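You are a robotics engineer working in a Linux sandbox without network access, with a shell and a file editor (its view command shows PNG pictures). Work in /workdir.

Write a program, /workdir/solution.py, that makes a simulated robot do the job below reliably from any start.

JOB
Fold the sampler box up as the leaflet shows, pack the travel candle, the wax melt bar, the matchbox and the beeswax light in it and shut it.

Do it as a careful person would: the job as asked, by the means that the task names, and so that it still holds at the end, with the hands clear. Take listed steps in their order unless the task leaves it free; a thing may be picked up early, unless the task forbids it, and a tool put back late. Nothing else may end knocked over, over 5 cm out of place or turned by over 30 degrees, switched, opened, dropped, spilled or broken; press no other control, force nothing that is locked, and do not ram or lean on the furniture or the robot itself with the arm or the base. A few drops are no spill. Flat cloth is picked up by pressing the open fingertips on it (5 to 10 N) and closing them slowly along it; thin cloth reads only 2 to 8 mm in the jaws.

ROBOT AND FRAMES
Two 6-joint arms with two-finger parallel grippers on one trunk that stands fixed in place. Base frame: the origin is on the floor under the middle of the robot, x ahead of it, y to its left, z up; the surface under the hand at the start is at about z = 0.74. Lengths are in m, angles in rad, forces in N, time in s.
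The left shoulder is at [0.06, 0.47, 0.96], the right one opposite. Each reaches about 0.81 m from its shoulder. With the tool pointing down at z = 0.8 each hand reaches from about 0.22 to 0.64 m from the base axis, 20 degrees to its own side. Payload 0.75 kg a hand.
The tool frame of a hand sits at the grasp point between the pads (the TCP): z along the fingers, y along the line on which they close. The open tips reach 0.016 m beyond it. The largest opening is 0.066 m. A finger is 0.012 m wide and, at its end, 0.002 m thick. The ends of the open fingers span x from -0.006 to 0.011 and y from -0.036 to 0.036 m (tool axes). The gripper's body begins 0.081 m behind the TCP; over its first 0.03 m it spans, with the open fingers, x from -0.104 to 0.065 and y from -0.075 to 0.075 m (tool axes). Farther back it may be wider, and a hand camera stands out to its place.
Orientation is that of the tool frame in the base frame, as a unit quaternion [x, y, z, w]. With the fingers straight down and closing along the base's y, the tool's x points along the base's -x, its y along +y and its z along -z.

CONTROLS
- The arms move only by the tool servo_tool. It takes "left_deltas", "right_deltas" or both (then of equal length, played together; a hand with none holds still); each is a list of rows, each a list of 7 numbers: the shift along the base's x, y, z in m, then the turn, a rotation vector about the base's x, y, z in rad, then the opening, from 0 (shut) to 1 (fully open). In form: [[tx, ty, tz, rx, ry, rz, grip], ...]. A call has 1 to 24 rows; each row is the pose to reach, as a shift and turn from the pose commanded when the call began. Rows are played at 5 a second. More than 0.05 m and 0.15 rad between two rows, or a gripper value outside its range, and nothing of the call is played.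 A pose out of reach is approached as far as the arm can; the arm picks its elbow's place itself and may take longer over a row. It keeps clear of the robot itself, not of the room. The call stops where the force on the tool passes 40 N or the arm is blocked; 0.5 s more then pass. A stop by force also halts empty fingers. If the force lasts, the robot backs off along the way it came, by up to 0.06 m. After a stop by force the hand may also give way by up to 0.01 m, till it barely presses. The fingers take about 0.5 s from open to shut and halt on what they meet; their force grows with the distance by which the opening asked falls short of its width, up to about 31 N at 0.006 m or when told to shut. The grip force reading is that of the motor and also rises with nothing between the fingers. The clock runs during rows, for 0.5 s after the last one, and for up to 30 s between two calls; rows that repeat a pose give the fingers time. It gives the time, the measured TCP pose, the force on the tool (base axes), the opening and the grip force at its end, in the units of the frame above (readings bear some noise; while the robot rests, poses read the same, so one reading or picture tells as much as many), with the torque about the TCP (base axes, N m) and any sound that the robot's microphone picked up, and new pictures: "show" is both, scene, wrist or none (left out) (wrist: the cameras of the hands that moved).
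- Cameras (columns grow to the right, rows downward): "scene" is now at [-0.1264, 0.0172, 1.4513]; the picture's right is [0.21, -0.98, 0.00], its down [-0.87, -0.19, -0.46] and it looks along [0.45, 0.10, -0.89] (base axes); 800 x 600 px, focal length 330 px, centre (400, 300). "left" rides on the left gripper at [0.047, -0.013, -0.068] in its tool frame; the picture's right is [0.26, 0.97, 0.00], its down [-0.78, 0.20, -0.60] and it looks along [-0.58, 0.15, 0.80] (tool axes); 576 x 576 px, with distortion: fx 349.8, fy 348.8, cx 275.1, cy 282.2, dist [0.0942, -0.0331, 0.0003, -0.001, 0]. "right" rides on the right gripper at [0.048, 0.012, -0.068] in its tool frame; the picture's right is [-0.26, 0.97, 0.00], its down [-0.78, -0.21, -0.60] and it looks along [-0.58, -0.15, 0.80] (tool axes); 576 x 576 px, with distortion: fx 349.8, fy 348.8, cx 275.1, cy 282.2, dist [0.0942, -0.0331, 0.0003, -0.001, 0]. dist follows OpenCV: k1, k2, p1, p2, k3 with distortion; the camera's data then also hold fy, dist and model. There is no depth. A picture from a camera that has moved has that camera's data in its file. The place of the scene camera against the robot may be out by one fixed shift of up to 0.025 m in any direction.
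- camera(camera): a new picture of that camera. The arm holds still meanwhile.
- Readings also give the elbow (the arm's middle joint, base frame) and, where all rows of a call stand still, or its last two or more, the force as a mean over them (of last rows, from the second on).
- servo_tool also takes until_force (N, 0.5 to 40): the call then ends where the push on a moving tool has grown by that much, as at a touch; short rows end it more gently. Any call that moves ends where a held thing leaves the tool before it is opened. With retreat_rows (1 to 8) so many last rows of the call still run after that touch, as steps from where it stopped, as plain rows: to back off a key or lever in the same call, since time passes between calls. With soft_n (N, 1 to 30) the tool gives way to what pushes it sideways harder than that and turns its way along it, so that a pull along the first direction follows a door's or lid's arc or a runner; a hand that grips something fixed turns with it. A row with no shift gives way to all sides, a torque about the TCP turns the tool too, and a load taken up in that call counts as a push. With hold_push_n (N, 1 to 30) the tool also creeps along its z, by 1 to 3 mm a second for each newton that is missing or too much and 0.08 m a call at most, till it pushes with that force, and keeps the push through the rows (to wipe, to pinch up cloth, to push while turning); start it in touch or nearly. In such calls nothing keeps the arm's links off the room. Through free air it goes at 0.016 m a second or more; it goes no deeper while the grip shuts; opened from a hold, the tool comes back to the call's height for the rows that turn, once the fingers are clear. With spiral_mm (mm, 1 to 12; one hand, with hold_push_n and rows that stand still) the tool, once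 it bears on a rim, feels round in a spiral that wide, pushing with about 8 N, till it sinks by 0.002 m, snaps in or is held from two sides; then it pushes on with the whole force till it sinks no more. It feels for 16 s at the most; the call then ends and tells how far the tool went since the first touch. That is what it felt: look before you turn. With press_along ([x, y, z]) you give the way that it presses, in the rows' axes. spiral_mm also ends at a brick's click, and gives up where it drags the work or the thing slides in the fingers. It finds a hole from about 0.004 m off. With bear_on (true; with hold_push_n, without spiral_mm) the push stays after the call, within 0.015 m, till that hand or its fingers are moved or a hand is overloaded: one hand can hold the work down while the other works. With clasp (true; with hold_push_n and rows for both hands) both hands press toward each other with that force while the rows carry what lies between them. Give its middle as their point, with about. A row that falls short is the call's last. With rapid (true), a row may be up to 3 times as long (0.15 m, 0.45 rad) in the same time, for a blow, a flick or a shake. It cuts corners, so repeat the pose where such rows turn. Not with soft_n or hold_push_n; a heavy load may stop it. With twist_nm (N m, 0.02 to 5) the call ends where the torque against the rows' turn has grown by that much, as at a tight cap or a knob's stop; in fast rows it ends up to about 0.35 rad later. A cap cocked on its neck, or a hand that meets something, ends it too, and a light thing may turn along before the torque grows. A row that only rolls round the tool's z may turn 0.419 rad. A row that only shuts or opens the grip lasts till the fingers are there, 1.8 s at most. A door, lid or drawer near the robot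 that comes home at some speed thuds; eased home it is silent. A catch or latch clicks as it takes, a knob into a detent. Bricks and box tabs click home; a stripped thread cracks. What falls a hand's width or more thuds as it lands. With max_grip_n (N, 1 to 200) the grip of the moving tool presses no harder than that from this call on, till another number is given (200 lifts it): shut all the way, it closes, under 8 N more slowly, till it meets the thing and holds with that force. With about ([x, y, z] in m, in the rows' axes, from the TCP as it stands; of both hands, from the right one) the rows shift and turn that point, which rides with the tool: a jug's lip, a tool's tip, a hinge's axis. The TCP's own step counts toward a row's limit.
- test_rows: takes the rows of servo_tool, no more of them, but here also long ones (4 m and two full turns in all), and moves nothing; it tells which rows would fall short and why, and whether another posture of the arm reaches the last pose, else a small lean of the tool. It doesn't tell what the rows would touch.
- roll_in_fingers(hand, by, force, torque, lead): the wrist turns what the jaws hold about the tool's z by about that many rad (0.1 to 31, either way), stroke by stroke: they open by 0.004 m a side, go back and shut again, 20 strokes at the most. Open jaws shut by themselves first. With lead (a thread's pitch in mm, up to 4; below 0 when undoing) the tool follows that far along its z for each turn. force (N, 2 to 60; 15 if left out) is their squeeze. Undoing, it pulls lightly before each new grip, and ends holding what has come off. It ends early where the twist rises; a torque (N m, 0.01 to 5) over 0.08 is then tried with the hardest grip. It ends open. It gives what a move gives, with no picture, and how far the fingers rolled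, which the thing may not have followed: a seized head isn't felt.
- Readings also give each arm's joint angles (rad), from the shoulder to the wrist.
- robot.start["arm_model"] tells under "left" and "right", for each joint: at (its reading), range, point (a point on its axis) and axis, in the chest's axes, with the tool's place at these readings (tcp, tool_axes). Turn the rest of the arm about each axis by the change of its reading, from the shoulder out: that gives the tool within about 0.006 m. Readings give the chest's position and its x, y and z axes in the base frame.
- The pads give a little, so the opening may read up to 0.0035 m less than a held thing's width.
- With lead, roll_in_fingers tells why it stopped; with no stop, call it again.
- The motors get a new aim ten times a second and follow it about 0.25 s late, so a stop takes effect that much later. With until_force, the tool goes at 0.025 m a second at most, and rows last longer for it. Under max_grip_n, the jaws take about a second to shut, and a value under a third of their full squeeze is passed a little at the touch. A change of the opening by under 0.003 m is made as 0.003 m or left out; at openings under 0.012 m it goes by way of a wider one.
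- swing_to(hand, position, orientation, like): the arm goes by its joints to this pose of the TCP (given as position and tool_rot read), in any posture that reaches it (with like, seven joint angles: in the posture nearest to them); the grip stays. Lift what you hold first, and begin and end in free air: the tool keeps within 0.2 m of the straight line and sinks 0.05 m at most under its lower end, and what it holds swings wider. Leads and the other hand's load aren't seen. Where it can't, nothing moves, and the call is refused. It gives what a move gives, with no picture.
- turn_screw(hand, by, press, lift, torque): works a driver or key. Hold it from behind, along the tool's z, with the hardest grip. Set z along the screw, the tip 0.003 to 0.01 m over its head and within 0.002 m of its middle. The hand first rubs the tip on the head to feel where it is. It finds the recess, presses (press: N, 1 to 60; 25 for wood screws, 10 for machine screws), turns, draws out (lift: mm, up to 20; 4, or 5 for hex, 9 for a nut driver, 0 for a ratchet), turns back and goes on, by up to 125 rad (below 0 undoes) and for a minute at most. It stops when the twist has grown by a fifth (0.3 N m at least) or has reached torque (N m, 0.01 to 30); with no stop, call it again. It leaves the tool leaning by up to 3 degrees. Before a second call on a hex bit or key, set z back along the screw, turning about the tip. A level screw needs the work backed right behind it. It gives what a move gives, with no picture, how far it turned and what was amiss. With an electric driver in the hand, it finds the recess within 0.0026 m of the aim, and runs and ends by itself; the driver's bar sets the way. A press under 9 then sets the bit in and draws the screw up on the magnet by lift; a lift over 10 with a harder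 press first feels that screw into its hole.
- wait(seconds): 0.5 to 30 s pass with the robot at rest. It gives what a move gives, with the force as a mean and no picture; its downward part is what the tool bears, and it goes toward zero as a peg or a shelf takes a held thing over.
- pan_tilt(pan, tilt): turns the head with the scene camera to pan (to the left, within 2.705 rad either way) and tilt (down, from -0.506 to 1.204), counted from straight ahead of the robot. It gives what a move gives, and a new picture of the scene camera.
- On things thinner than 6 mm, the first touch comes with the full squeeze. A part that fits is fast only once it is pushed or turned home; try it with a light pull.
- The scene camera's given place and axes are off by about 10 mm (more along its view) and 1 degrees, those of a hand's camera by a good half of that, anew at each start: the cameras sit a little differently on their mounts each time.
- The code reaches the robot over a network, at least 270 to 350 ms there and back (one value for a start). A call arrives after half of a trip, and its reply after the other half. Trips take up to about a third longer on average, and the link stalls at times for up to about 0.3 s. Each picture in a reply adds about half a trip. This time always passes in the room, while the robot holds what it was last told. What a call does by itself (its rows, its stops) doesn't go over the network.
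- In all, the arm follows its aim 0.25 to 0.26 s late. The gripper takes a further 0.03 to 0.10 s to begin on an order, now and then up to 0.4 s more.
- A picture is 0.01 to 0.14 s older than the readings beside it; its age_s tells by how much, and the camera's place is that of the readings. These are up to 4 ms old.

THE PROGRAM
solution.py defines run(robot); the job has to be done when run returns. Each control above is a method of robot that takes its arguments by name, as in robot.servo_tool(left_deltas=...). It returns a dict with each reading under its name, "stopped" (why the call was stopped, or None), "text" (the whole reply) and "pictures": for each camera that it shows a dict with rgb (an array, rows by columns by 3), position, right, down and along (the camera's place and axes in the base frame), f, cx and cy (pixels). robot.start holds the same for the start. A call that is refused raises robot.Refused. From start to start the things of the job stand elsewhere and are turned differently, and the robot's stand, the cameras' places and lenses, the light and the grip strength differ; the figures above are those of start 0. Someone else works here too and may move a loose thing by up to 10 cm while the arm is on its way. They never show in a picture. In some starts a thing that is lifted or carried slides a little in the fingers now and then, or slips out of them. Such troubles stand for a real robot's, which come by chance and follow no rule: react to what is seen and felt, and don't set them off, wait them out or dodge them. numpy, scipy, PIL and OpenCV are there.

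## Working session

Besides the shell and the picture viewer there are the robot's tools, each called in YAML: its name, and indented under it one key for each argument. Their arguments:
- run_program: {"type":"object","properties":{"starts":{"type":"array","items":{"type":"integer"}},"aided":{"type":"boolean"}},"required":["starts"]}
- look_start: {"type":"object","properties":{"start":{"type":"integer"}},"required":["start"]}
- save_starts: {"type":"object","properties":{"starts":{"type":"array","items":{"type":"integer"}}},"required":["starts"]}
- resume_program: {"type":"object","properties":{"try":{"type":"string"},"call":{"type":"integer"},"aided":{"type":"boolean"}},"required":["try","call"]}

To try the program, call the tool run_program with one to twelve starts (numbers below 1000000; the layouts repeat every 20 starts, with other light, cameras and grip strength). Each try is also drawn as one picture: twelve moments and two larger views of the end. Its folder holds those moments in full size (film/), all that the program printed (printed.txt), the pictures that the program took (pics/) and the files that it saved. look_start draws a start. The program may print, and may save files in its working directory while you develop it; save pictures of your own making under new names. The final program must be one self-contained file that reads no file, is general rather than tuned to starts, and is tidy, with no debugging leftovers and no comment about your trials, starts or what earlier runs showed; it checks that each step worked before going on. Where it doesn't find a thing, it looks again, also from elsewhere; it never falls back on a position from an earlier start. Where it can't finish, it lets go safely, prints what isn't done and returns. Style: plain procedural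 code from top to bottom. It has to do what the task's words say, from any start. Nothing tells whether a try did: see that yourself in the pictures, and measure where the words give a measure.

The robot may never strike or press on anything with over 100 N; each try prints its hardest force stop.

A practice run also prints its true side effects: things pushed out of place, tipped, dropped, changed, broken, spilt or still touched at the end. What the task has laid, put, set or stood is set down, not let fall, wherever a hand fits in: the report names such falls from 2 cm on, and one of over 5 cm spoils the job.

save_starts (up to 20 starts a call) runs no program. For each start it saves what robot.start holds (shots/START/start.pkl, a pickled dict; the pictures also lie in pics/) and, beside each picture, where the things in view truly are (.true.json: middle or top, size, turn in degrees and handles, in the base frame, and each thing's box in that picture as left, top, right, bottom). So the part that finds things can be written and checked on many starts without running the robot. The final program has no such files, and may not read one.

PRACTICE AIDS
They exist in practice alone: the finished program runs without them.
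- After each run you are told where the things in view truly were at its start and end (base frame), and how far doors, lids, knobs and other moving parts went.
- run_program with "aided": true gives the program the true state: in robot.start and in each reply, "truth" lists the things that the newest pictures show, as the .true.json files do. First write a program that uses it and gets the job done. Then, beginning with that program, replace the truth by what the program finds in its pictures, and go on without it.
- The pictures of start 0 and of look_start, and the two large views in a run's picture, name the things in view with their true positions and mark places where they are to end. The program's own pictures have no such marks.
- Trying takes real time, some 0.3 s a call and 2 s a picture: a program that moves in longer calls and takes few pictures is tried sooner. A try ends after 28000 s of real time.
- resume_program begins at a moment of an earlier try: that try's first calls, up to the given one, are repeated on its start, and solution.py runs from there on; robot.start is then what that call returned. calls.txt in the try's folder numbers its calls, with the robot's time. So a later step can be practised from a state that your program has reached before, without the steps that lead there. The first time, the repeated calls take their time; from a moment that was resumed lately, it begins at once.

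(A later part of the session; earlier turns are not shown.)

```bash
cd /workdir; for s in 43 48; do echo == $s; sed -n '/== shut_lid/,$p' runs/122_start$s/trace.txt | grep -v find_box | head -16 | cut -c1-210; done; for s in 20 41 50; do echo == $s;  sed -n '/== lock_front/,/== fold_wings/p' runs/122_start$s/trace.txt | grep -v "find_box\|STOP" | sed -n '4,16p' | cut -c1-170; done; echo; for d in runs/122_*; do echo "$d $(grep "swing_lid" $d/trace.txt | sed 's/swing_lid . tip=([^)]*)//; s/w=0//' | tr '\n' '|')" | cut -c1-260; done
```

```text
== 43
#554 == shut_lid t=1237 real=1666
#567 look r 0.94 r=(-1 -0 -0) d=(-3 2 0) back=0/0 lid=0/-0 T:front=89 fear-=90 box=(387 4 0 -179) 
#578 look r 0.99 r=(-0 0 0) d=(2 3 2) flap=62/63  
#593 look r 0.95 r=(-0 -0 1) d=(4 -2 -1) back=17 lid=15/15 T:top=84 inner=95 flap=60 
#609 swing_lid r tip=(-23 28 128) miss=(-0 1 2) F=(5 5 3) w=0 T:back=90 lid=39 box=(400 4 3 179) tilt=2
#614 swing_lid r tip=(-24 1 94) miss=(-0 0 3) F=(5 5 4) w=0 T:lid=64 box=(398 7 0 180)
#616 look l 0.88 r=(0 -1 0) d=(0 -1 1) lid=65/65 flap=56/60  
#636 look l 0.87 r=(-0 -0 0) d=(-0 -3 0) lid=86/87 T:bear+=89 wing+=102 
#636 == step_aside t=1431 real=1937
#637 The box is folded, packed and shut.
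#638  
#638 saved z
== 48
#573 == shut_lid t=1283 real=1787
#588 look r 0.97 r=(-1 -0 -1) d=(-3 4 1) back=0/0 lid=0/-0 T:front=89 fear-=90 box=(395 3 0 180) 
#599 look r 1.00 r=(0 0 -0) d=(-0 3 2) flap=61/62  
#613 look r 0.94 r=(-0 -0 1) d=(-2 -4 -2) back=16 lid=15/16 T:top=84 inner=95 flap=59 box=(396 6 0 179) 
#627 swing_lid r tip=(-45 39 144) miss=(-20 12 18) F=(4 17 13) w=0 T:lid=72 bear+=98 box=(416 27 0 -172)
#632 swing_lid r tip=(-27 2 91) miss=(-3 1 1) F=(5 6 2) w=0 T:back=32 lid=58 bear+=84 box=(382 122 0 -160)
#634 look l 0.54 FAILED r=(0 -0 1) d=(14 6 3) lid=59/58 flap=60/59   !back=89/32 !bear+=90/84
#634 look l 0.45 FAILED r=(-0 -0 -3) d=(17 13 -4) lid=64/58 flap=60/59   !back=90/32 !bear+=90/84
#636 look l 0.54 FAILED r=(-0 0 -1) d=(13 13 1) lid=63/58 flap=63/59   !back=89/32 !bear+=90/84
#636 look l 0.45 FAILED r=(0 -0 -3) d=(18 1 4) lid=63/58 flap=59/59   !back=89/32 !bear+=90/84
#638 look l 0.56 FAILED r=(0 -0 -1) d=(15 10 1) lid=60/58 flap=49/59   !back=89/32 !bear+=90/84
#638 look l 0.47 FAILED r=(-0 -0 -3) d=(15 14 -2) lid=63/58 flap=58/59   !back=90/32 !bear+=89/84
#638 shut lid: the box is not seen
#647 look r 0.00 FAILED r=(0 0 0) d=(0 0 0) back=94[0] lid=19/39[0]  
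#647 look r 0.02 FAILED r=(0 0 -0) d=(2 -2 0) back=72[1] lid=56/39[1]  
#649 look r 0.01 FAILED r=(-0 0 0) d=(-0 -0 -0) back=67/19[0] lid=92[0]  
== 20
#314 look l 0.93 r=(0 -0 0) d=(-0 2 2) front=28/28 top=11/9 inner=0/1  
#321 look l 0.92 r=(0 -0 -0) d=(0 -1 -1) front=50/51 top=31/34 inner=27/22  
#339 look l 0.91 r=(1 0 1) d=(-5 -4 1) front=52/52 top=35/40 inner=68/63 T: box=(412 -25 1 179) 15s !fear+=90/84
#339 lock front: the front wall has sprung open
#356 look l 0.94 r=(-0 -0 0) d=(0 -2 1) front=51/52 top=38/40 inner=64/63  
#376 look l 0.89 r=(-1 -0 1) d=(-2 -2 -2) front=49/52 top=63/39 inner=45/67   !fear+=90/84
#376 lock front: the front wall has sprung open
#393 look l 0.93 r=(-0 -0 0) d=(1 0 1) front=49/52 top=55/39 inner=53/67 T: box=(411 -28 0 178) 
#400 lock front: the move was stopped: stopped in row 5 (left hand): the held thing left the tool; the commanded pose is now the measured one
#417 look l 0.94 r=(0 0 0) d=(0 -2 0) front=50/52 top=46/40 inner=62/67  
#438 look l 0.88 r=(-0 -0 0) d=(-4 -5 -1) front=48/52 top=66/39 inner=44/69   !fear+=89/84
#438 lock front: the front wall has sprung open
#455 look l 0.91 r=(0 0 0) d=(0 0 1) front=49/52 top=57/39 inner=53/69  
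== 41
#355 look r 0.90 r=(-0 -0 0) d=(-0 0 2) front=27/27 top=10/10 inner=4/4  
#362 look r 0.95 r=(-0 -0 0) d=(-0 0 -1) front=50/51 top=45/41 inner=11/13  
#381 look r 0.90 r=(0 0 -0) d=(-2 6 0) front=91/90 top=82/70 inner=92/108 T:fear+=90 side-=88 fear-=90 box=(407 18 1 0) 
#392 look r 0.97 r=(-0 0 0) d=(0 4 0) front=91/90 top=83/70 inner=92/109[12] T: box=(407 15 1 0) 
#406 look r 0.79 r=(0 -0 0) d=(-3 9 -3) front=43/52 top=32/49 inner=86/64 T:fear+=87 side-=86 fear-=87 box=(410 -4 1 0) 20s !fear-=93/87
#406 lock front: the front wall has sprung open
#434 look r 0.94 r=(-0 0 -0) d=(0 2 3) front=49/52 top=64/49 inner=50/64 T:side-=83 box=(407 17 0 0)  !fear-=95/87
#453 look r 0.90 r=(-0 0 -0) d=(1 6 1) front=90/90 top=86/74 inner=92/104[1] T:side-=88 fear-=90 box=(407 12 0 0) 
#458 heard: click, click
#459 == fold_wings t=1042 real=1370
== 50
#320 look l 0.93 r=(0 -0 -0) d=(0 1 1) front=26/26 top=0/10 inner=12/2  
#327 look l 0.95 r=(0 -0 -0) d=(0 0 -0) front=50/51 top=47/52 inner=9/2  12s
#345 look l 0.94 r=(-0 0 -0) d=(1 -4 1) front=89/90 top=88/70 inner=98/109[2] T:side+=88 fear+=90 fear-=90 box=(410 -21 1 179) 
#357 look l 0.92 r=(0 -0 1) d=(0 -27 -1) front=51/53 top=54/54 inner=63/62 T:side+=86 fear+=86 fear-=87 box=(409 4 1 179) 
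#358 look l 0.94 r=(0 -0 0) d=(-0 -1 -0) front=51/53 top=57/54 inner=60/62  
#358 lock front: the front wall has sprung open
#380 look l 0.91 r=(-0 -0 0) d=(-0 -2 0) front=51/52 top=58/54 inner=58/62 T: box=(415 -26 0 180) 13s !fear+=95/86
#398 look l 0.93 r=(-0 0 -0) d=(-0 -8 0) front=91/90 top=85/75 inner=92/104 T:side+=88 fear+=90 fear-=90 box=(416 -18 1 180) 13s
#404 heard: click, click
#405 == fold_wings t=921 real=1343

runs/122_start20 
runs/122_start29 #616  miss=(0 0 2) F=(5 5 3)  T:back=90 lid=29 box=(404 16 0 -174)|#621  miss=(0 0 4) F=(6 5 4)  T:lid=59 bear+=90 bear-=90|
runs/122_start37 #598  miss=(-1 1 1) F=(6 5 3)  T:lid=45 bear-=89 box=(397 9 0 -180)|#603  miss=(-1 0 2) F=(7 5 4)  T:back=90 lid=66|
runs/122_start38 #592  miss=(1 1 1) F=(5 5 3)  T:lid=37 bear-=90 box=(398 3 0 -180)|#597  miss=(1 1 1) F=(5 5 4)  T:back=90 lid=67|
runs/122_start39 #770  miss=(-3 0 -0) F=(4 4 4)  T:back=90 lid=35 box=(379 14 0 -180)|#775  miss=(-2 -1 2) F=(6 5 4)  T:lid=65 bear+=90|
runs/122_start41 #703  miss=(2 1 2) F=(-4 6 2)  T:lid=37 bear+=90 box=(377 -3 2 2) tilt=1|#708  miss=(1 -1 3) F=(-5 6 4)  T:back=90 lid=65 box=(376 -7 0 1)|
runs/122_start43 #609  miss=(-0 1 2) F=(5 5 3)  T:back=90 lid=39 box=(400 4 3 179) tilt=2|#614  miss=(-0 0 3) F=(5 5 4)  T:lid=64 box=(398 7 0 180)|
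runs/122_start46 #554  miss=(-14 9 6) F=(2 14 8)  T:lid=59 bear+=97 bear-=99 box=(409 18 1 -177)|#559  miss=(-0 -3 1) F=(5 4 4)  T:back=85 lid=72 wing+=89 bear-=89 wing-=88 box=(400 18 0 -179)|
runs/122_start48 #627  miss=(-20 12 18) F=(4 17 13)  T:lid=72 bear+=98 box=(416 27 0 -172)|#632  miss=(-3 1 1) F=(5 6 2)  T:back=32 lid=58 bear+=84 box=(382 122 0 -160)|#715  miss=(-3 17 -24) F=(7 9 -1)  T:lid=72 bear+=99 wing-=85 box=(376 150 7 -150) tilt=4|#
runs/122_start50 #666  miss=(-2 -1 1) F=(5 5 2)  T:lid=33 box=(387 20 0 -176)|#671  miss=(-1 -2 2) F=(5 5 4)  T:back=90 lid=63|
runs/122_start53 #558  miss=(-2 -1 1) F=(6 5 2)  T:lid=28 bear-=90 box=(401 21 0 -174)|#563  miss=(-2 -2 3) F=(6 5 5)  T:back=90 lid=59 bear+=90|
runs/122_start54 #573  miss=(3 2 1) F=(-5 6 3)  T:lid=36 bear+=90 box=(391 -12 1 0)|#578  miss=(3 1 2) F=(-5 5 4)  T:back=90 lid=65|
```

```bash
cd /workdir; for d in runs/122_*; do echo "$d $(grep "front=[45][0-9]/" $d/trace.txt | head -1 | sed 's/.*front=/front=/' | cut -c1-42) $(grep -n "click" $d/trace.txt | head -1) | $(sed -n '/== shut_lid/,$p' $d/trace.txt | grep "back=[12].*lid=" | head -1| sed 's/.*back=\([12]\)/back=\1/' | cut -c1-22)"; done
```

```text
runs/122_start20 front=50/51 top=31/34 inner=27/22    | 
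runs/122_start29 front=51/51 top=47/51 inner=11/5 T:side+=8 45:#329 heard: click, click | back=17 lid=11/11 T:fl
runs/122_start37 front=50/51 top=49/47 inner=8/8   47:#327 heard: click, click | back=18 lid=14/14 T:to
runs/122_start38 front=51/51 top=28/48 inner=29/6  13s 47:#309 heard: click, click | back=19/18 lid=12/12 T
runs/122_start39 front=52/51 top=42/44 inner=14/10 T: box=( 58:#481 heard: click, click | back=21 lid=9/10 T:fla
runs/122_start41 front=50/51 top=45/41 inner=11/13   57:#458 heard: click, click | back=20/19 lid=10/12 T
runs/122_start43 front=51/51 top=40/46 inner=15/8   46:#316 heard: click, click | back=17 lid=15/15 T:to
runs/122_start46 front=50/51 top=32/51 inner=28/5   45:#308 heard: click, click | back=16 lid=15/15 T:to
runs/122_start48 front=50/51 top=49/47 inner=8/6   49:#357 heard: click, click | back=16 lid=15/16 T:to
runs/122_start50 front=50/51 top=47/52 inner=9/2  12s 53:#404 heard: click, click | back=19/18 lid=12/13  
runs/122_start53 front=50/51 top=36/52 inner=22/1 T: box=(4 45:#307 heard: click, click | back=18 lid=10/10 T:to
runs/122_start54 front=51/51 top=42/50 inner=13/5   47:#315 heard: click, click | back=20 lid=12/13 T:fl
```

```bash
cd /workdir; ls; wc -l dev/main.py; grep -n '^def \|^[A-Z_]* = ' dev/main.py | head -200
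```

```text
dev
pics
runs
shots
solution.py
start0
1927 dev/main.py
9:HANDS = ("left", "right")
10:TABLE = 0.74
11:OPENING = 0.0659
12:DOWN = np.diag([-1.0, 1.0, -1.0])
13:UP = np.array([0.0, 0.0, 1.0])
14:JOINTS = [0, 1, 3, 4, 5, 6]
15:STIFFNESS = np.array([80.0, 220.0, 220.0, 15.0, 80.0, 12.0])
16:OVERSHOOT = np.array([0.0015, 0.0005, 0.0045, 0.0025, 0.0035, 0.002])
17:S = {}
26:def unit(v):
31:def mm(*values):
35:def rot(vector):
39:def rotvec(R):
43:def turn(axis, degrees):
47:def wrap(angle, period=2 * np.pi):
51:def bearing(way):
55:def tool(along, x_hint):
64:def shoulder(hand):
68:def forward(hand, q):
81:def inverse(hand, q, p, R):
95:def joint_lead(hand, q, side):
105:def joints(hand):
112:def true_pose(hand, q):
118:def pose(hand):
123:def goal(hand):
128:def solve(hand, q, p, R):
133:def pushing(hand, where, force, torque=np.zeros(3)):
140:def call(name, **arguments):
146:def begin(robot):
164:def camera_axes(picture):
168:def anchor(hand, side):
175:def between(a, b, step=0.03):
182:def plan(hand, path):
199:def bridge(last, aims):
213:def schedule(paths):
223:def drive(paths, touch=False, **options):
253:def settle(hand, where, within=0.001):
265:def shut_fingers(hand, force):
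271:def project(view, points):
283:def make_view(picture):
291:def sample(image, pixels, outside=0.0):
298:def normals(view, points, along, outward):
307:def peak(score, offsets, reach):
316:def finger_outline(width):
330:def fit_mount(view, width):
358:def block(near, far):
364:FINGER = [block((-2, 7.9, 0, 2.1, 16), (-26, 22, 5, 28, -50)), block((-24, 24, 4, 25, -44), (-30, 30, 4, 25, -56)),
366:PALM = [block((-26, 26, -76, 76, -81), (-26, 26, -76, 76, -108)), block((-48, 28, -28, 28, -92), (-48, 28, -28, 28, -200)),
370:def arm_parts(hand, fingers_only=False):
384:def flatten(view, image, centre, half, step):
393:def mark_arms(view, camera):
407:def add_tones(view, camera):
424:def likeness(view, name):
439:def corrected(view, x):
445:def hand_view(hand):
462:def scene_view():
472:CARD = 0.0028
477:def make_panels():
504:PANELS = make_panels()
505:NAMES = list(PANELS)
506:EARS = list(product(("front ear", "back ear"), (1, -1)))
507:LOCKED = {"front": 89.4, "top": 84.0, "inner": 95.5, ("side", 1): 89.0, ("side", -1): 89.0, ("front ear", 1): 89.6, ("front ear", -1): 89.6}
509:BACK_UP = {"back": 89.5, ("back ear", 1): 89.5, ("back ear", -1): 89.5}
512:def make_edges():
529:EDGES = make_edges()
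532:def box_frame():
537:def fold(angles):
548:def hidden(eye, points, own, frames):
563:def visible_edges(view, angles, panels=None):
588:def edge_score(view, edges, offsets):
607:def fit_box(view, known, free, start, slack, reaches, panels=None):
647:def family(names):
656:def prism(outline, bottom, top):
660:def panel_corners(angles):
664:def agreement(view, card, angles, panels):
675:def scan_angles(view, angles, unknown):
694:def share_found(counts):
698:def merit(fit):
702:def best_fit(view, angles, loose, first, panels=None):
716:def read_box(hand, view, unknown=None, first=False):
742:def ring(corners, radius):
748:ITEMS = {
756:def shadow(view, parts, place):
765:def paint(outlines, centre, half, step):
773:def locate(view, name, parts, guess, reach, turns, step):
787:def find_item(view, name, guess, reach):
801:def box_parts():
807:def find_box(view, guess, reach, turn_by):
814:def look(hand, unknown=None, first=False):
826:def calibrate(sights):
846:def on_map(layer, points):
851:def footprint(parts, places):
856:def clearance(blocked):
861:def map_room(view):
876:def slant(toward_x, toward_y, camera_side):
881:def lean(heading, degrees):
887:def tip_corners(opening):
892:def at(point, R, opening=0.0, lead=None):
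903:def frame(name, angles):
908:def spot(name, point, angles):
914:def outward(name):
919:def polar(out, degrees):
924:def swing(hand, a, b):
941:def travel(hand, where, opening=None, height=0.11):
950:def push(hand, stroke, **options):
962:def watch(hand, point, R, unknown=None, opening=1.0, height=0.11):
977:def hold(hand, point, R, force=14.0, opening=1.0):
985:def let_go(way=0.04 * UP):
993:def withdraw(hand, way):
1000:def pad(point, R, opening, out):
1008:def pry(hand, name, edge, R, end, over=20.0, narrow=0.5, squeeze=6.5, stride=0.005):
1040:def sweep(hand, name, edge, R, end, press=2.0, dwell=6.0):
1058:def swing_ear(hand, name, end):
1078:def way_to(target):
1083:def shares(change):
1087:def drag(contacts, target):
1113:def raise_front(hand):
1139:def roll(hand):
1172:def seat(hand, force):
1181:def fork(name, point, angles, camera_side, back=0.0):
1187:def clamp(hand, name, point, camera_side, tilt=0.0, force=0.0):
1200:def unclamp(hand):
1206:def carry(hand, name, point, camera_side, target):
1217:def lift_lid(hand, end=66.0):
1236:def lid_tip(angle, gap=0.0):
1248:SLOTS = {"wax melt bar": (0.031, -0.031), "matchbox": (-0.042, 0.033), "travel candle": (-0.042, -0.024), "beeswax light": (0.040, 0.029)}
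1252:def side_of(hand):
1256:def hand_for(name):
1260:def park(*hands, height=0.146):
1266:def make_way(*hands):
1271:def step_aside():
1281:def survey(view, names):
1301:def grasps(hand, name, place):
1324:def within_reach(hand, p, R):
1334:def choose_grasp(hand, name, place):
1341:def spy(hand, name, reach):
1352:def holds(hand, width):
1356:def pick(hand, name):
1384:def release(hand, wider):
1390:def check_load():
1395:def set_down(p, R):
1407:def free_spots(hand, name):
1420:def put_aside():
1438:def slot(name, height):
1444:def is_in_box(name):
1456:def roles():
1461:def station(place):
1465:def angle_of(name):
1469:def scene_box():
1480:def find_blank():
1514:def clear_away(name):
1524:def bring(place):
1550:def crease(hand, name, edge, R, view, end=80.0, over=20.0):
1560:def bend(hand, name, edge, R, view, wanted, end, press, ear=None):
1570:def raise_sides():
1600:def fold_ears(end):
1621:def see_front():
1628:def roll_front():
1649:def lock_front():
1671:def fold_wings():
1697:def pack(name):
1717:def raise_lid():
1735:def hold_tray():
1741:def swing_lid():
1757:def pin_back():
1775:def corner_grip(total, flap, reach=23.0, gap=0.0):
1782:def take_corner():
1796:def back_box():
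1806:def tuck_flap():
1816:def on_lid(total, lean_by):
1822:def press_lid():
1831:def lid_is_down():
1838:def shut_lid():
1863:def guess_lid():
1875:def recover():
1895:def attempt(robot, step, *arguments):
1908:STEPS = [("finding the blank and the things", find_blank),
1919:def run(robot):
```

```bash
cd /workdir; sed -n '872,1250p' dev/main.py
```

```text
X, Y = np.array([1.0, 0.0, 0.0]), np.array([0.0, 1.0, 0.0])


def slant(toward_x, toward_y, camera_side):
    """Tool orientation with the fingers pointing down, leaning by so many degrees toward x and y."""
    return tool([np.tan(np.radians(toward_x)), np.tan(np.radians(toward_y)), -1], camera_side)


def lean(heading, degrees):
    """Tool orientation with both fingertips level, leaning toward a heading (degrees from x) and the camera on the other side."""
    way = np.array([np.cos(np.radians(heading)), np.sin(np.radians(heading)), 0])
    return tool(polar(way, degrees - 90), -way)


def tip_corners(opening):
    half = opening * OPENING / 2
    return np.array([(x, s * y, 0.016) for x in (-0.002, 0.0079) for y in (half, half + 0.0021) for s in (1, -1)])


def at(point, R, opening=0.0, lead=None):
    """Tool pose with the fingertips over a point of the box frame and their lowest corner at its height.

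    With lead, the low corner that lies farthest that way takes the place of the tips' middle."""
    corners = tip_corners(opening) @ R.T
    offset = corners.mean(0) if lead is None else corners[(corners @ (lead - UP)).argmax()].copy()
    offset[2] = corners[:, 2].min()
    origin, axes = box_frame()
    return origin + axes @ (point - offset), axes @ R


def frame(name, angles):
    """A panel's rotation and shift into the base frame once some hinges are turned."""
    return [part[NAMES.index(name)] for part in fold({**S["angles"], **angles})]


def spot(name, point, angles):
    """Where a point of the flat blank lies in the box frame once some hinges are turned."""
    (origin, axes), (R, t) = box_frame(), frame(name, angles)
    return (R @ point + t - origin) @ axes


def outward(name):
    """The way from a panel's hinge to its free edge in the flat blank."""
    return np.cross(UP, PANELS[name]["axis"])


def polar(out, degrees):
    a = np.radians(degrees)
    return out * np.cos(a) + UP * np.sin(a)


def swing(hand, a, b):
    """Poses on the straight way from a to b, with the wrist rolling the way that its range allows."""
    def upright(z):
        return rot(np.cross(-UP, z) / np.sinc(np.arccos(min(1.0, -z[2])) / np.pi))

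    def heading(p, R):
        inward = bearing(p - shoulder(hand)) + np.pi
        return inward + wrap(bearing(upright(R[:, 2]).T @ R[:, 0]) - inward)

    first, last, path = heading(*a), heading(*b), []
    n = 1 + int(max(np.linalg.norm(b[0] - a[0]) / 0.03, np.hypot(last - first, np.linalg.norm(b[1][:, 2] - a[1][:, 2])) / 0.12))
    for k in np.arange(1, n + 1) / n:
        R = upright(unit(a[1][:, 2] + k * (b[1][:, 2] - a[1][:, 2]))) @ rot((first + k * (last - first) - np.pi) * UP) @ DOWN
        path.append((a[0] + k * (b[0] - a[0]), R))
    return path


def travel(hand, where, opening=None, height=0.11):
    """Go to a pose by way of a height that clears the card."""
    start = goal(hand)
    over_start, over_end = [(np.r_[p[:2], max(p[2], TABLE + height)], R) for p, R in (start, where[:2])]
    rise = between(start, over_start) if over_start[0][2] - start[0][2] > 1e-3 else []
    rest = swing(hand, over_start, over_end) + (between(over_end, where) if over_end[0][2] - where[0][2] > 1e-3 else [])
    drive({hand: rise + [point + (S["grip"][hand] if opening is None else opening,) for point in rest]})


def push(hand, stroke, **options):
    """Play poses, each with the force (box frame) that the hand is to exert there; a holding hand pushes back."""
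    axes = box_frame()[1]
    paths = {hand: [pushing(hand, where, axes @ force) for where, force in stroke]}
    for other, (held, down) in S["holding"].items():
        paths[other] = []
        for where, force in stroke:
            back = -0.65 * axes @ (force * [1, 1, 0])
            paths[other].append(pushing(other, held, back - down * UP, np.cross(where[0] - held[0], back) * UP))
    drive(paths, touch=True, **options)


def watch(hand, point, R, unknown=None, opening=1.0, height=0.11):
    """Look at the box with the fingertips at a point of its frame; again where it stands elsewhere, and from farther back where it is not seen."""
    before = S["box"]
    for back in (0.0, 0.04, 0.02):
        travel(hand, at(point - back * R[:, 2], R), opening, height)
        if look(hand, unknown):
            break
    else:
        raise Failed("the box is not seen")
    if np.linalg.norm(S["box"][:2] - before[:2]) > 0.03:
        raise Failed("the box has moved")
    if np.abs(way_to(before) * [1, 1, 0.35]).max() > 0.014:
        look(hand, unknown)


def hold(hand, point, R, force=14.0, opening=1.0):
    """Press a flat panel on the table with the fingertips."""
    watch(hand, point + 0.08 * UP, R, opening=opening)
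    settle(hand, at(point + 0.004 * UP, R, opening))
    push(hand, [(at(point, R, opening), 0 * UP), (at(point, R, opening), -force * UP)])
    S["holding"] = {hand: (at(point, R, opening), force)}


def let_go(way=0.04 * UP):
    """Lift the holding hand off the card and draw it away (box frame)."""
    holding, S["holding"] = S["holding"], {}
    for hand in holding:
        p, R = pose(hand)
        drive({hand: [(p, R), (p + 0.02 * UP, R), (p + box_frame()[1] @ way, R)]})


def withdraw(hand, way):
    """Take the push off a hand and draw it away (box frame)."""
    p, R = pose(hand)
    push(hand, [((p + box_frame()[1] @ way * share, R), 0 * UP) for share in (0, 0.4, 1)])
    anchor(hand, S["side"][hand])


def pad(point, R, opening, out):
    """Tool pose with the low corner of the outer finger's pad at a point of the box frame."""
    way = np.sign(R[:, 1] @ out) * R[:, 1]
    corner = R @ [0.0079 if R[2, 0] < 0 else -0.002, 0, 0.016] + way * opening * OPENING / 2
    origin, axes = box_frame()
    return origin + axes @ (point - corner), axes @ R, opening


def pry(hand, name, edge, R, end, over=20.0, narrow=0.5, squeeze=6.5, stride=0.005):
    """Crease flat card: press a fingertip against a panel's cut edge and carry the edge up briskly by friction.

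    End gives the angles that the hinges are to reach."""
    out, start = outward(name), {hinge: S["angles"].get(hinge, 0.0) for hinge in end}
    height = spot(name, edge, {})[2]

    def tip(share, gap=0.0, above=0.0):
        angles = {hinge: start[hinge] + share * (end[hinge] - start[hinge]) for hinge in end}
        slope = sum(angles.values())
        turned = np.interp(slope, (12, 50), (0, over))
        bite = np.interp(slope, (55, 90), (np.clip(height, 0, 0.008), 0.016))
        point = spot(name, edge, angles) - bite * polar(out, 82 + turned) + gap * out + above * UP
        where = pad(point, turn(PANELS[name]["axis"], turned) @ R, np.interp(slope, (40, 70), (1, narrow)), out)
        return where, -np.interp(slope, (32, 70), (squeeze, 2)) * out

    down = 6 * UP * (height < 0.008)
    travel(hand, tip(0, 0.007, 0.02)[0][:2], 1, 0.11)
    settle(hand, tip(0, 0.007, 0.004)[0][:2])
    stroke = [(tip(0, 0.007)[0], 0 * UP)]
    stroke += [(tip(0, gap)[0], -share * squeeze * out - down) for gap, share in ((0.007, 0), (0.004, 0.2), (0, 0.6), (0, 1))]
    push(hand, stroke)
    if down.any():
        p, R1 = pose(hand)
        error = (p + tip_corners(1) @ R1.T)[:, 2].min() - TABLE
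        S["shift"][hand] = S["shift"][hand] - min(error, 0.004) * (error > -0.0045) * UP
    length = np.linalg.norm(spot(name, edge, end) - spot(name, edge, {}))
    ways = np.r_[0.004, 0.012, np.arange(0.02, length, stride), length]
    push(hand, [(tip(0)[0], -squeeze * out - 0.4 * down)] + [tip(way / length) for way in ways])
    withdraw(hand, 0.05 * UP + 0.015 * out)


def sweep(hand, name, edge, R, end, press=2.0, dwell=6.0):
    """Push a lifted panel over with the shut fingers and keep it there till the crease has set."""
    out, start = outward(name), S["angles"][name]
    face = 111.5 - np.degrees(np.arctan2(-R[:, 2] @ out, -R[2, 2]))

    def tip(angle, gap=0.0):
        point = spot(name, edge, {name: angle}) - np.interp(angle, (60, 100), (0.016, 0.01)) * polar(out, max(angle, face)) + gap * out
        return at(np.r_[point[:2], max(point[2], 0.002)], R, 0, -out)

    travel(hand, tip(start, 0.012), 0, 0.08)
    settle(hand, tip(start, 0.005), 0.002)
    stroke = [(tip(angle), 1.5 * k * polar(out, angle + 90)) for k, angle in zip(np.linspace(0, 1, 12), np.linspace(start, end, 12))]
    push(hand, stroke + [(tip(end), stroke[-1][1] - k * press * UP) for k in (0.3, 0.6, 1)])
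    call("wait", seconds=dwell)
    push(hand, [(tip(end), 0 * UP), (tip(end - 15), 0 * UP)])
    withdraw(hand, 0.06 * polar(out, 55))


def swing_ear(hand, name, end):
    """Take an ear of a raised side between the fingers and turn it inward about its hinge."""
    s, start = name[1], S["angles"].get(name, 0.0)
    along, rest = -1 if name[0] == "front ear" else 1, S["angles"]["side", s]

    def grip(angle, wall=89.0, height=0.0):
        (R, t), (R1, _) = [frame(name, {name: turned, ("side", s): wall}) for turned in (angle, max(angle, -15))]
        return R @ [s * (0.126 + height), along * (EAR_Y + 0.04), CARD / 2] + t, tool(-s * R1[:, 0], along * R1[:, 1])

    travel(hand, grip(start, rest, 0.035), 0.4, 0.085)
    settle(hand, grip(start, rest, 0.03), 0.0015)
    stroke, start = [grip(start, rest, 0.015), grip(start, rest)], max(start, -15)
    drive({hand: stroke + [grip(start, rest), grip(start, rest) + (0,), grip(start), grip(start)]}, touch=True, max_grip_n=10)
    push(hand, [(grip(angle), 0 * UP) for angle in np.linspace(start, end, 21)])
    call("wait", seconds=3)
    back = 0.6 * end - 2
    push(hand, [(grip(angle), 0 * UP) for angle in np.linspace(end, back, 6)])
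    drive({hand: [grip(back) + (0.3,)] * 3 + [grip(back, height=z) for z in (0.025, 0.05)]}, max_grip_n=200)


def way_to(target):
    """The shift and turn from the box's place to another."""
    return np.r_[target[:2] - S["box"][:2], wrap(target[2] - S["box"][2])]


def shares(change):
    return np.linspace(0, 1, 3 + int(np.abs(change * [1, 1, 0.2]).max() / 0.012))[1:]


def drag(contacts, target):
    """Slide the blank to a place on the table under the fingertips of both hands, given as point, orientation and force."""
    held = {}
    for hand, (point, R, force) in contacts.items():
        watch(hand, point + 0.09 * UP, R)
        settle(hand, at(point + 0.004 * UP, R, 1), 0.002)
        held[hand] = at(point, R, 1)
        push(hand, [(held[hand], -share * force * UP) for share in (0, 1, 1)])
    first, start, sent = np.array([pose(hand)[0] for hand in HANDS]), S["box"], np.zeros(3)

    def moved(p, R, change):
        middle, turned = start * [1, 1, 0], rot(change[2] * UP)
        return middle + change * [1, 1, 0] + turned @ (p - middle), turned @ R

    for _ in range(3):
        change = way_to(target)
        drive({hand: [pushing(hand, moved(*held[hand], sent + share * change), -contacts[hand][2] * UP) for share in shares(change)]
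               for hand in HANDS}, touch=True)
        sent, now = sent + change, np.array([pose(hand)[0] for hand in HANDS])
        yaw = wrap(bearing(now[1] - now[0]) - bearing(first[1] - first[0]))
        S["box"] = np.r_[now.mean(0)[:2] - rot(yaw * UP)[:2, :2] @ (first.mean(0)[:2] - start[:2]), start[2] + yaw]
        if np.abs(way_to(target) * [1, 1, 0.2]).max() < 0.004:
            break
    drive({hand: [(p + z * UP, R) for z in (0, 0.03, 0.06)] for hand, (p, R) in zip(HANDS, map(pose, HANDS))})


def raise_front(hand):
    """Push the lifted strip upright and fold its end over the ears; one fingertip bears on the ridge so that the narrow top takes the bend."""
    front, bent = angle_of("front"), angle_of("top") + angle_of("inner")

    def behind(front, bent, reach=0.03, gap=0.002, opening=0.0):
        top = min(0.84 * bent, 90)
        point = spot("inner", np.array([0, -0.1376 - reach, -gap]), {"front": front, "top": top, "inner": bent - top})
        R = slant(0, np.interp(front + bent, (90, 130, 160, 190), (50, 40, 20, -10)), S["near"] * X)
        return pad(np.r_[point[:2], max(point[2], 0.012)], R, opening, Y)

    travel(hand, behind(front, bent, 0.055, 0.032)[:2], 0)
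    settle(hand, behind(front, bent, 0.04, 0.026)[:2], 0.002)
    stroke = [(behind(front, bent, 0.03, 0.018), 0 * UP)]
    for share in np.linspace(0, 1, 8):
        angles = front + share * (86 - front), bent + min(8, 40 * share)
        where = behind(*angles, 0.03, max(0.002, 0.01 - 0.03 * share), np.interp(share, (0.4, 0.7), (0, 0.39)))
        stroke.append((where, polar(-Y, sum(angles) + 90)))
    for angle in np.linspace(bent + 8, 106, 13)[1:]:
        where = behind(np.interp(angle, (70, 100), (85, 86)), angle, 0.03, np.interp(angle, (30, 70), (0.002, 0)), 0.39)
        stroke.append((where, 0.5 * Y - np.interp(angle, (30, 55, 85, 106), (1, 3, 11, 13)) * UP))
    push(hand, stroke)
    call("wait", seconds=3)
    withdraw(hand, mm(0, -20, 60))
    S["angles"].update(front=52.0, top=48.0, inner=12.0)


def roll(hand):
    """Hold the front wall up with one finger and bring the inner wall down against the ears with the other, till its tabs click."""
    start, n = S["angles"]["front"], S["near"]

    def behind(front, gap=0.0):
        return pad(spot("front", np.array([0, 0.012 - WALL_TOP, -gap]), {"front": front}), slant(0, 50, n * X), 1, -Y)

    def astride(lean_by, y, z):
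        angle = np.radians(lean_by)
        width = (y + 0.083) / np.cos(angle) if lean_by >= 0 else (y + 0.083) * np.cos(angle) + (z - 0.051) * np.sin(angle)
        return pad(np.array([0, y, z]), slant(0, lean_by, n * X), max(0, width / OPENING), Y)

    def go(keys, force, **options):
        push(hand, [(astride(lean_by, y / 1000, z / 1000), force) for lean_by, y, z in keys], **options)

    travel(hand, behind(start, 0.015)[:2], 1)
    settle(hand, behind(start, 0.008)[:2], 0.002)
    push(hand, [(behind(front), 3 * k * Y) for k, front in zip(np.linspace(0, 1, 7), np.linspace(start, 88, 7))])
    go([(43, -46, 74), (36, -45, 65), (28, -44, 59), (20, -43, 53)], 2.5 * Y - UP)
    go([(12, -43, 47), (5, -44, 41)], 1.5 * Y - 2 * UP)
    go([(0, -46, 36), (-3, -49, 31)], 0.5 * Y - 3 * UP)
    let_go(mm(0, 60, 90))
    go([(-4, -51, 26), (-5, -54, 21), (-6, -57, 17), (-6, -60, 14)], -3 * UP)
    go([(-6, -64, 12), (-6, -68, 11)], -1.5 * UP)
    go([(-6, -72, 10), (-5, -80, 10)] + [(-5, -83, 10)] * 6, 0 * UP)
    go([(-2, -83, 9), (2, -83, 8), (2, -83, 8)], -6 * UP)
    go([(2, -83, 8)] * 5, -8 * UP, max_grip_n=5)
    p, R = pose(hand)
    push(hand, [((p, R, opening), 0 * UP) for opening in (0.2, 0.3, 0.5, 0.75, 1, 1)], max_grip_n=200)
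    withdraw(hand, 0.08 * UP)
    S["angles"].update(LOCKED)


def seat(hand, force):
    """Press the rolled wall down so that its tabs are fully home."""
    ridge, R = mm(0, -76, 52), slant(0, 0, -Y)
    travel(hand, at(ridge + 0.018 * UP, R), 0)
    settle(hand, at(ridge + 0.008 * UP, R))
    push(hand, [(at(ridge, R), -share * force * UP) for share in (0, 0.3, 0.6, 1, 1, 1, 1, 1)])
    withdraw(hand, 0.03 * UP)


def fork(name, point, angles, camera_side, back=0.0):
    """Tool pose with a point of a panel between the pads and the fingers pointing at its hinge."""
    (R, t), out = frame(name, angles), outward(name)
    return R @ (point + back * out + CARD / 2 * UP) + t, tool(-R @ out, box_frame()[1] @ camera_side)


def clamp(hand, name, point, camera_side, tilt=0.0, force=0.0):
    """Grip a standing wall from above, leaning along it, and bear down on it."""
    p, R = fork(name, point, {}, camera_side)
    R = turn(R[:, 1], tilt) @ R
    travel(hand, (p + 0.045 * UP, R), 0.85)
    settle(hand, (p + 0.036 * UP, R), 0.0015)
    drive({hand: [(p + z * UP, R) for z in (0.02, 0.01, 0)]})
    shut_fingers(hand, 22)
    if force:
        push(hand, [((p, R), -share * force * UP) for share in (0, 0.5, 1)])
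        S["holding"] = {hand: ((p, R), force)}


def unclamp(hand):
    S["holding"] = {}
    p, R = pose(hand)
    drive({hand: [(p, R)] + [(p, R, 0.45)] * 3 + [(p + z * R[:, 2] / R[2, 2], R) for z in (0.02, 0.045)]}, max_grip_n=200)


def carry(hand, name, point, camera_side, target):
    """Grip a standing wall from above and slide the box to a place on the table."""
    clamp(hand, name, point, camera_side)
    start, change, path = S["box"], way_to(target), []
    for share in shares(change):
        S["box"] = start + share * change
        path.append(fork(name, point, {}, camera_side))
    drive({hand: path})
    unclamp(hand)


def lift_lid(hand, end=66.0):
    """Take the lid by its flap and bend the back wall up, pulling so that the lid stays straight."""
    start, flap = S["angles"].get("back", 0.0), S["angles"]["flap"]

    def grip(angle, back=0.0):
        angles = {"back": angle, "flap": flap}
        return fork("flap", np.array([0, 0.308, 0]), angles, S["near"] * X, back)

    travel(hand, grip(start, 0.04), 0.5)
    settle(hand, grip(start, 0.034), 0.0015)
    drive({hand: [grip(start, 0.02), grip(start, 0.01), grip(start)]})
    shut_fingers(hand, 15)
    push(hand, [(grip(angle), min(2.5, angle / 2) * polar(Y, angle)) for angle in np.linspace(start, end, 14)])
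    call("wait", seconds=3)
    rest = 0.5 * end
    push(hand, [(grip(angle), 0 * UP) for angle in np.linspace(end, rest, 6)])
    drive({hand: [grip(rest) + (0.5,)] * 3 + [grip(rest, 0.025), grip(rest, 0.05)]}, max_grip_n=200)


def lid_tip(angle, gap=0.0):
    """Pose of the shut fingers behind the lid, for the sum of the back wall's and the lid's angles."""
    angles = {"back": min(angle, 89.0), "lid": max(angle - 89.0, 0.0)}
    R = slant(0, -55, Y)
    face = 110.0 - np.degrees(np.arctan2(-R[1, 2], -R[2, 2]))
    end = spot("lid", np.array([-0.036 * S["near"], FLAP_Y, 0]), angles)
    return at(end - 0.062 * polar(Y, max(angle, face)) + gap * Y, R, 0, -Y)


# ---------------------------------------------------------------- the things to pack

# Where each thing goes: how far from the box's middle away from the robot and to its left.
SLOTS = {"wax melt bar": (0.031, -0.031), "matchbox": (-0.042, 0.033), "travel candle": (-0.042, -0.024), "beeswax light": (0.040, 0.029)}
GRASP_Z, CARRY_Z = 0.021, 0.081
```

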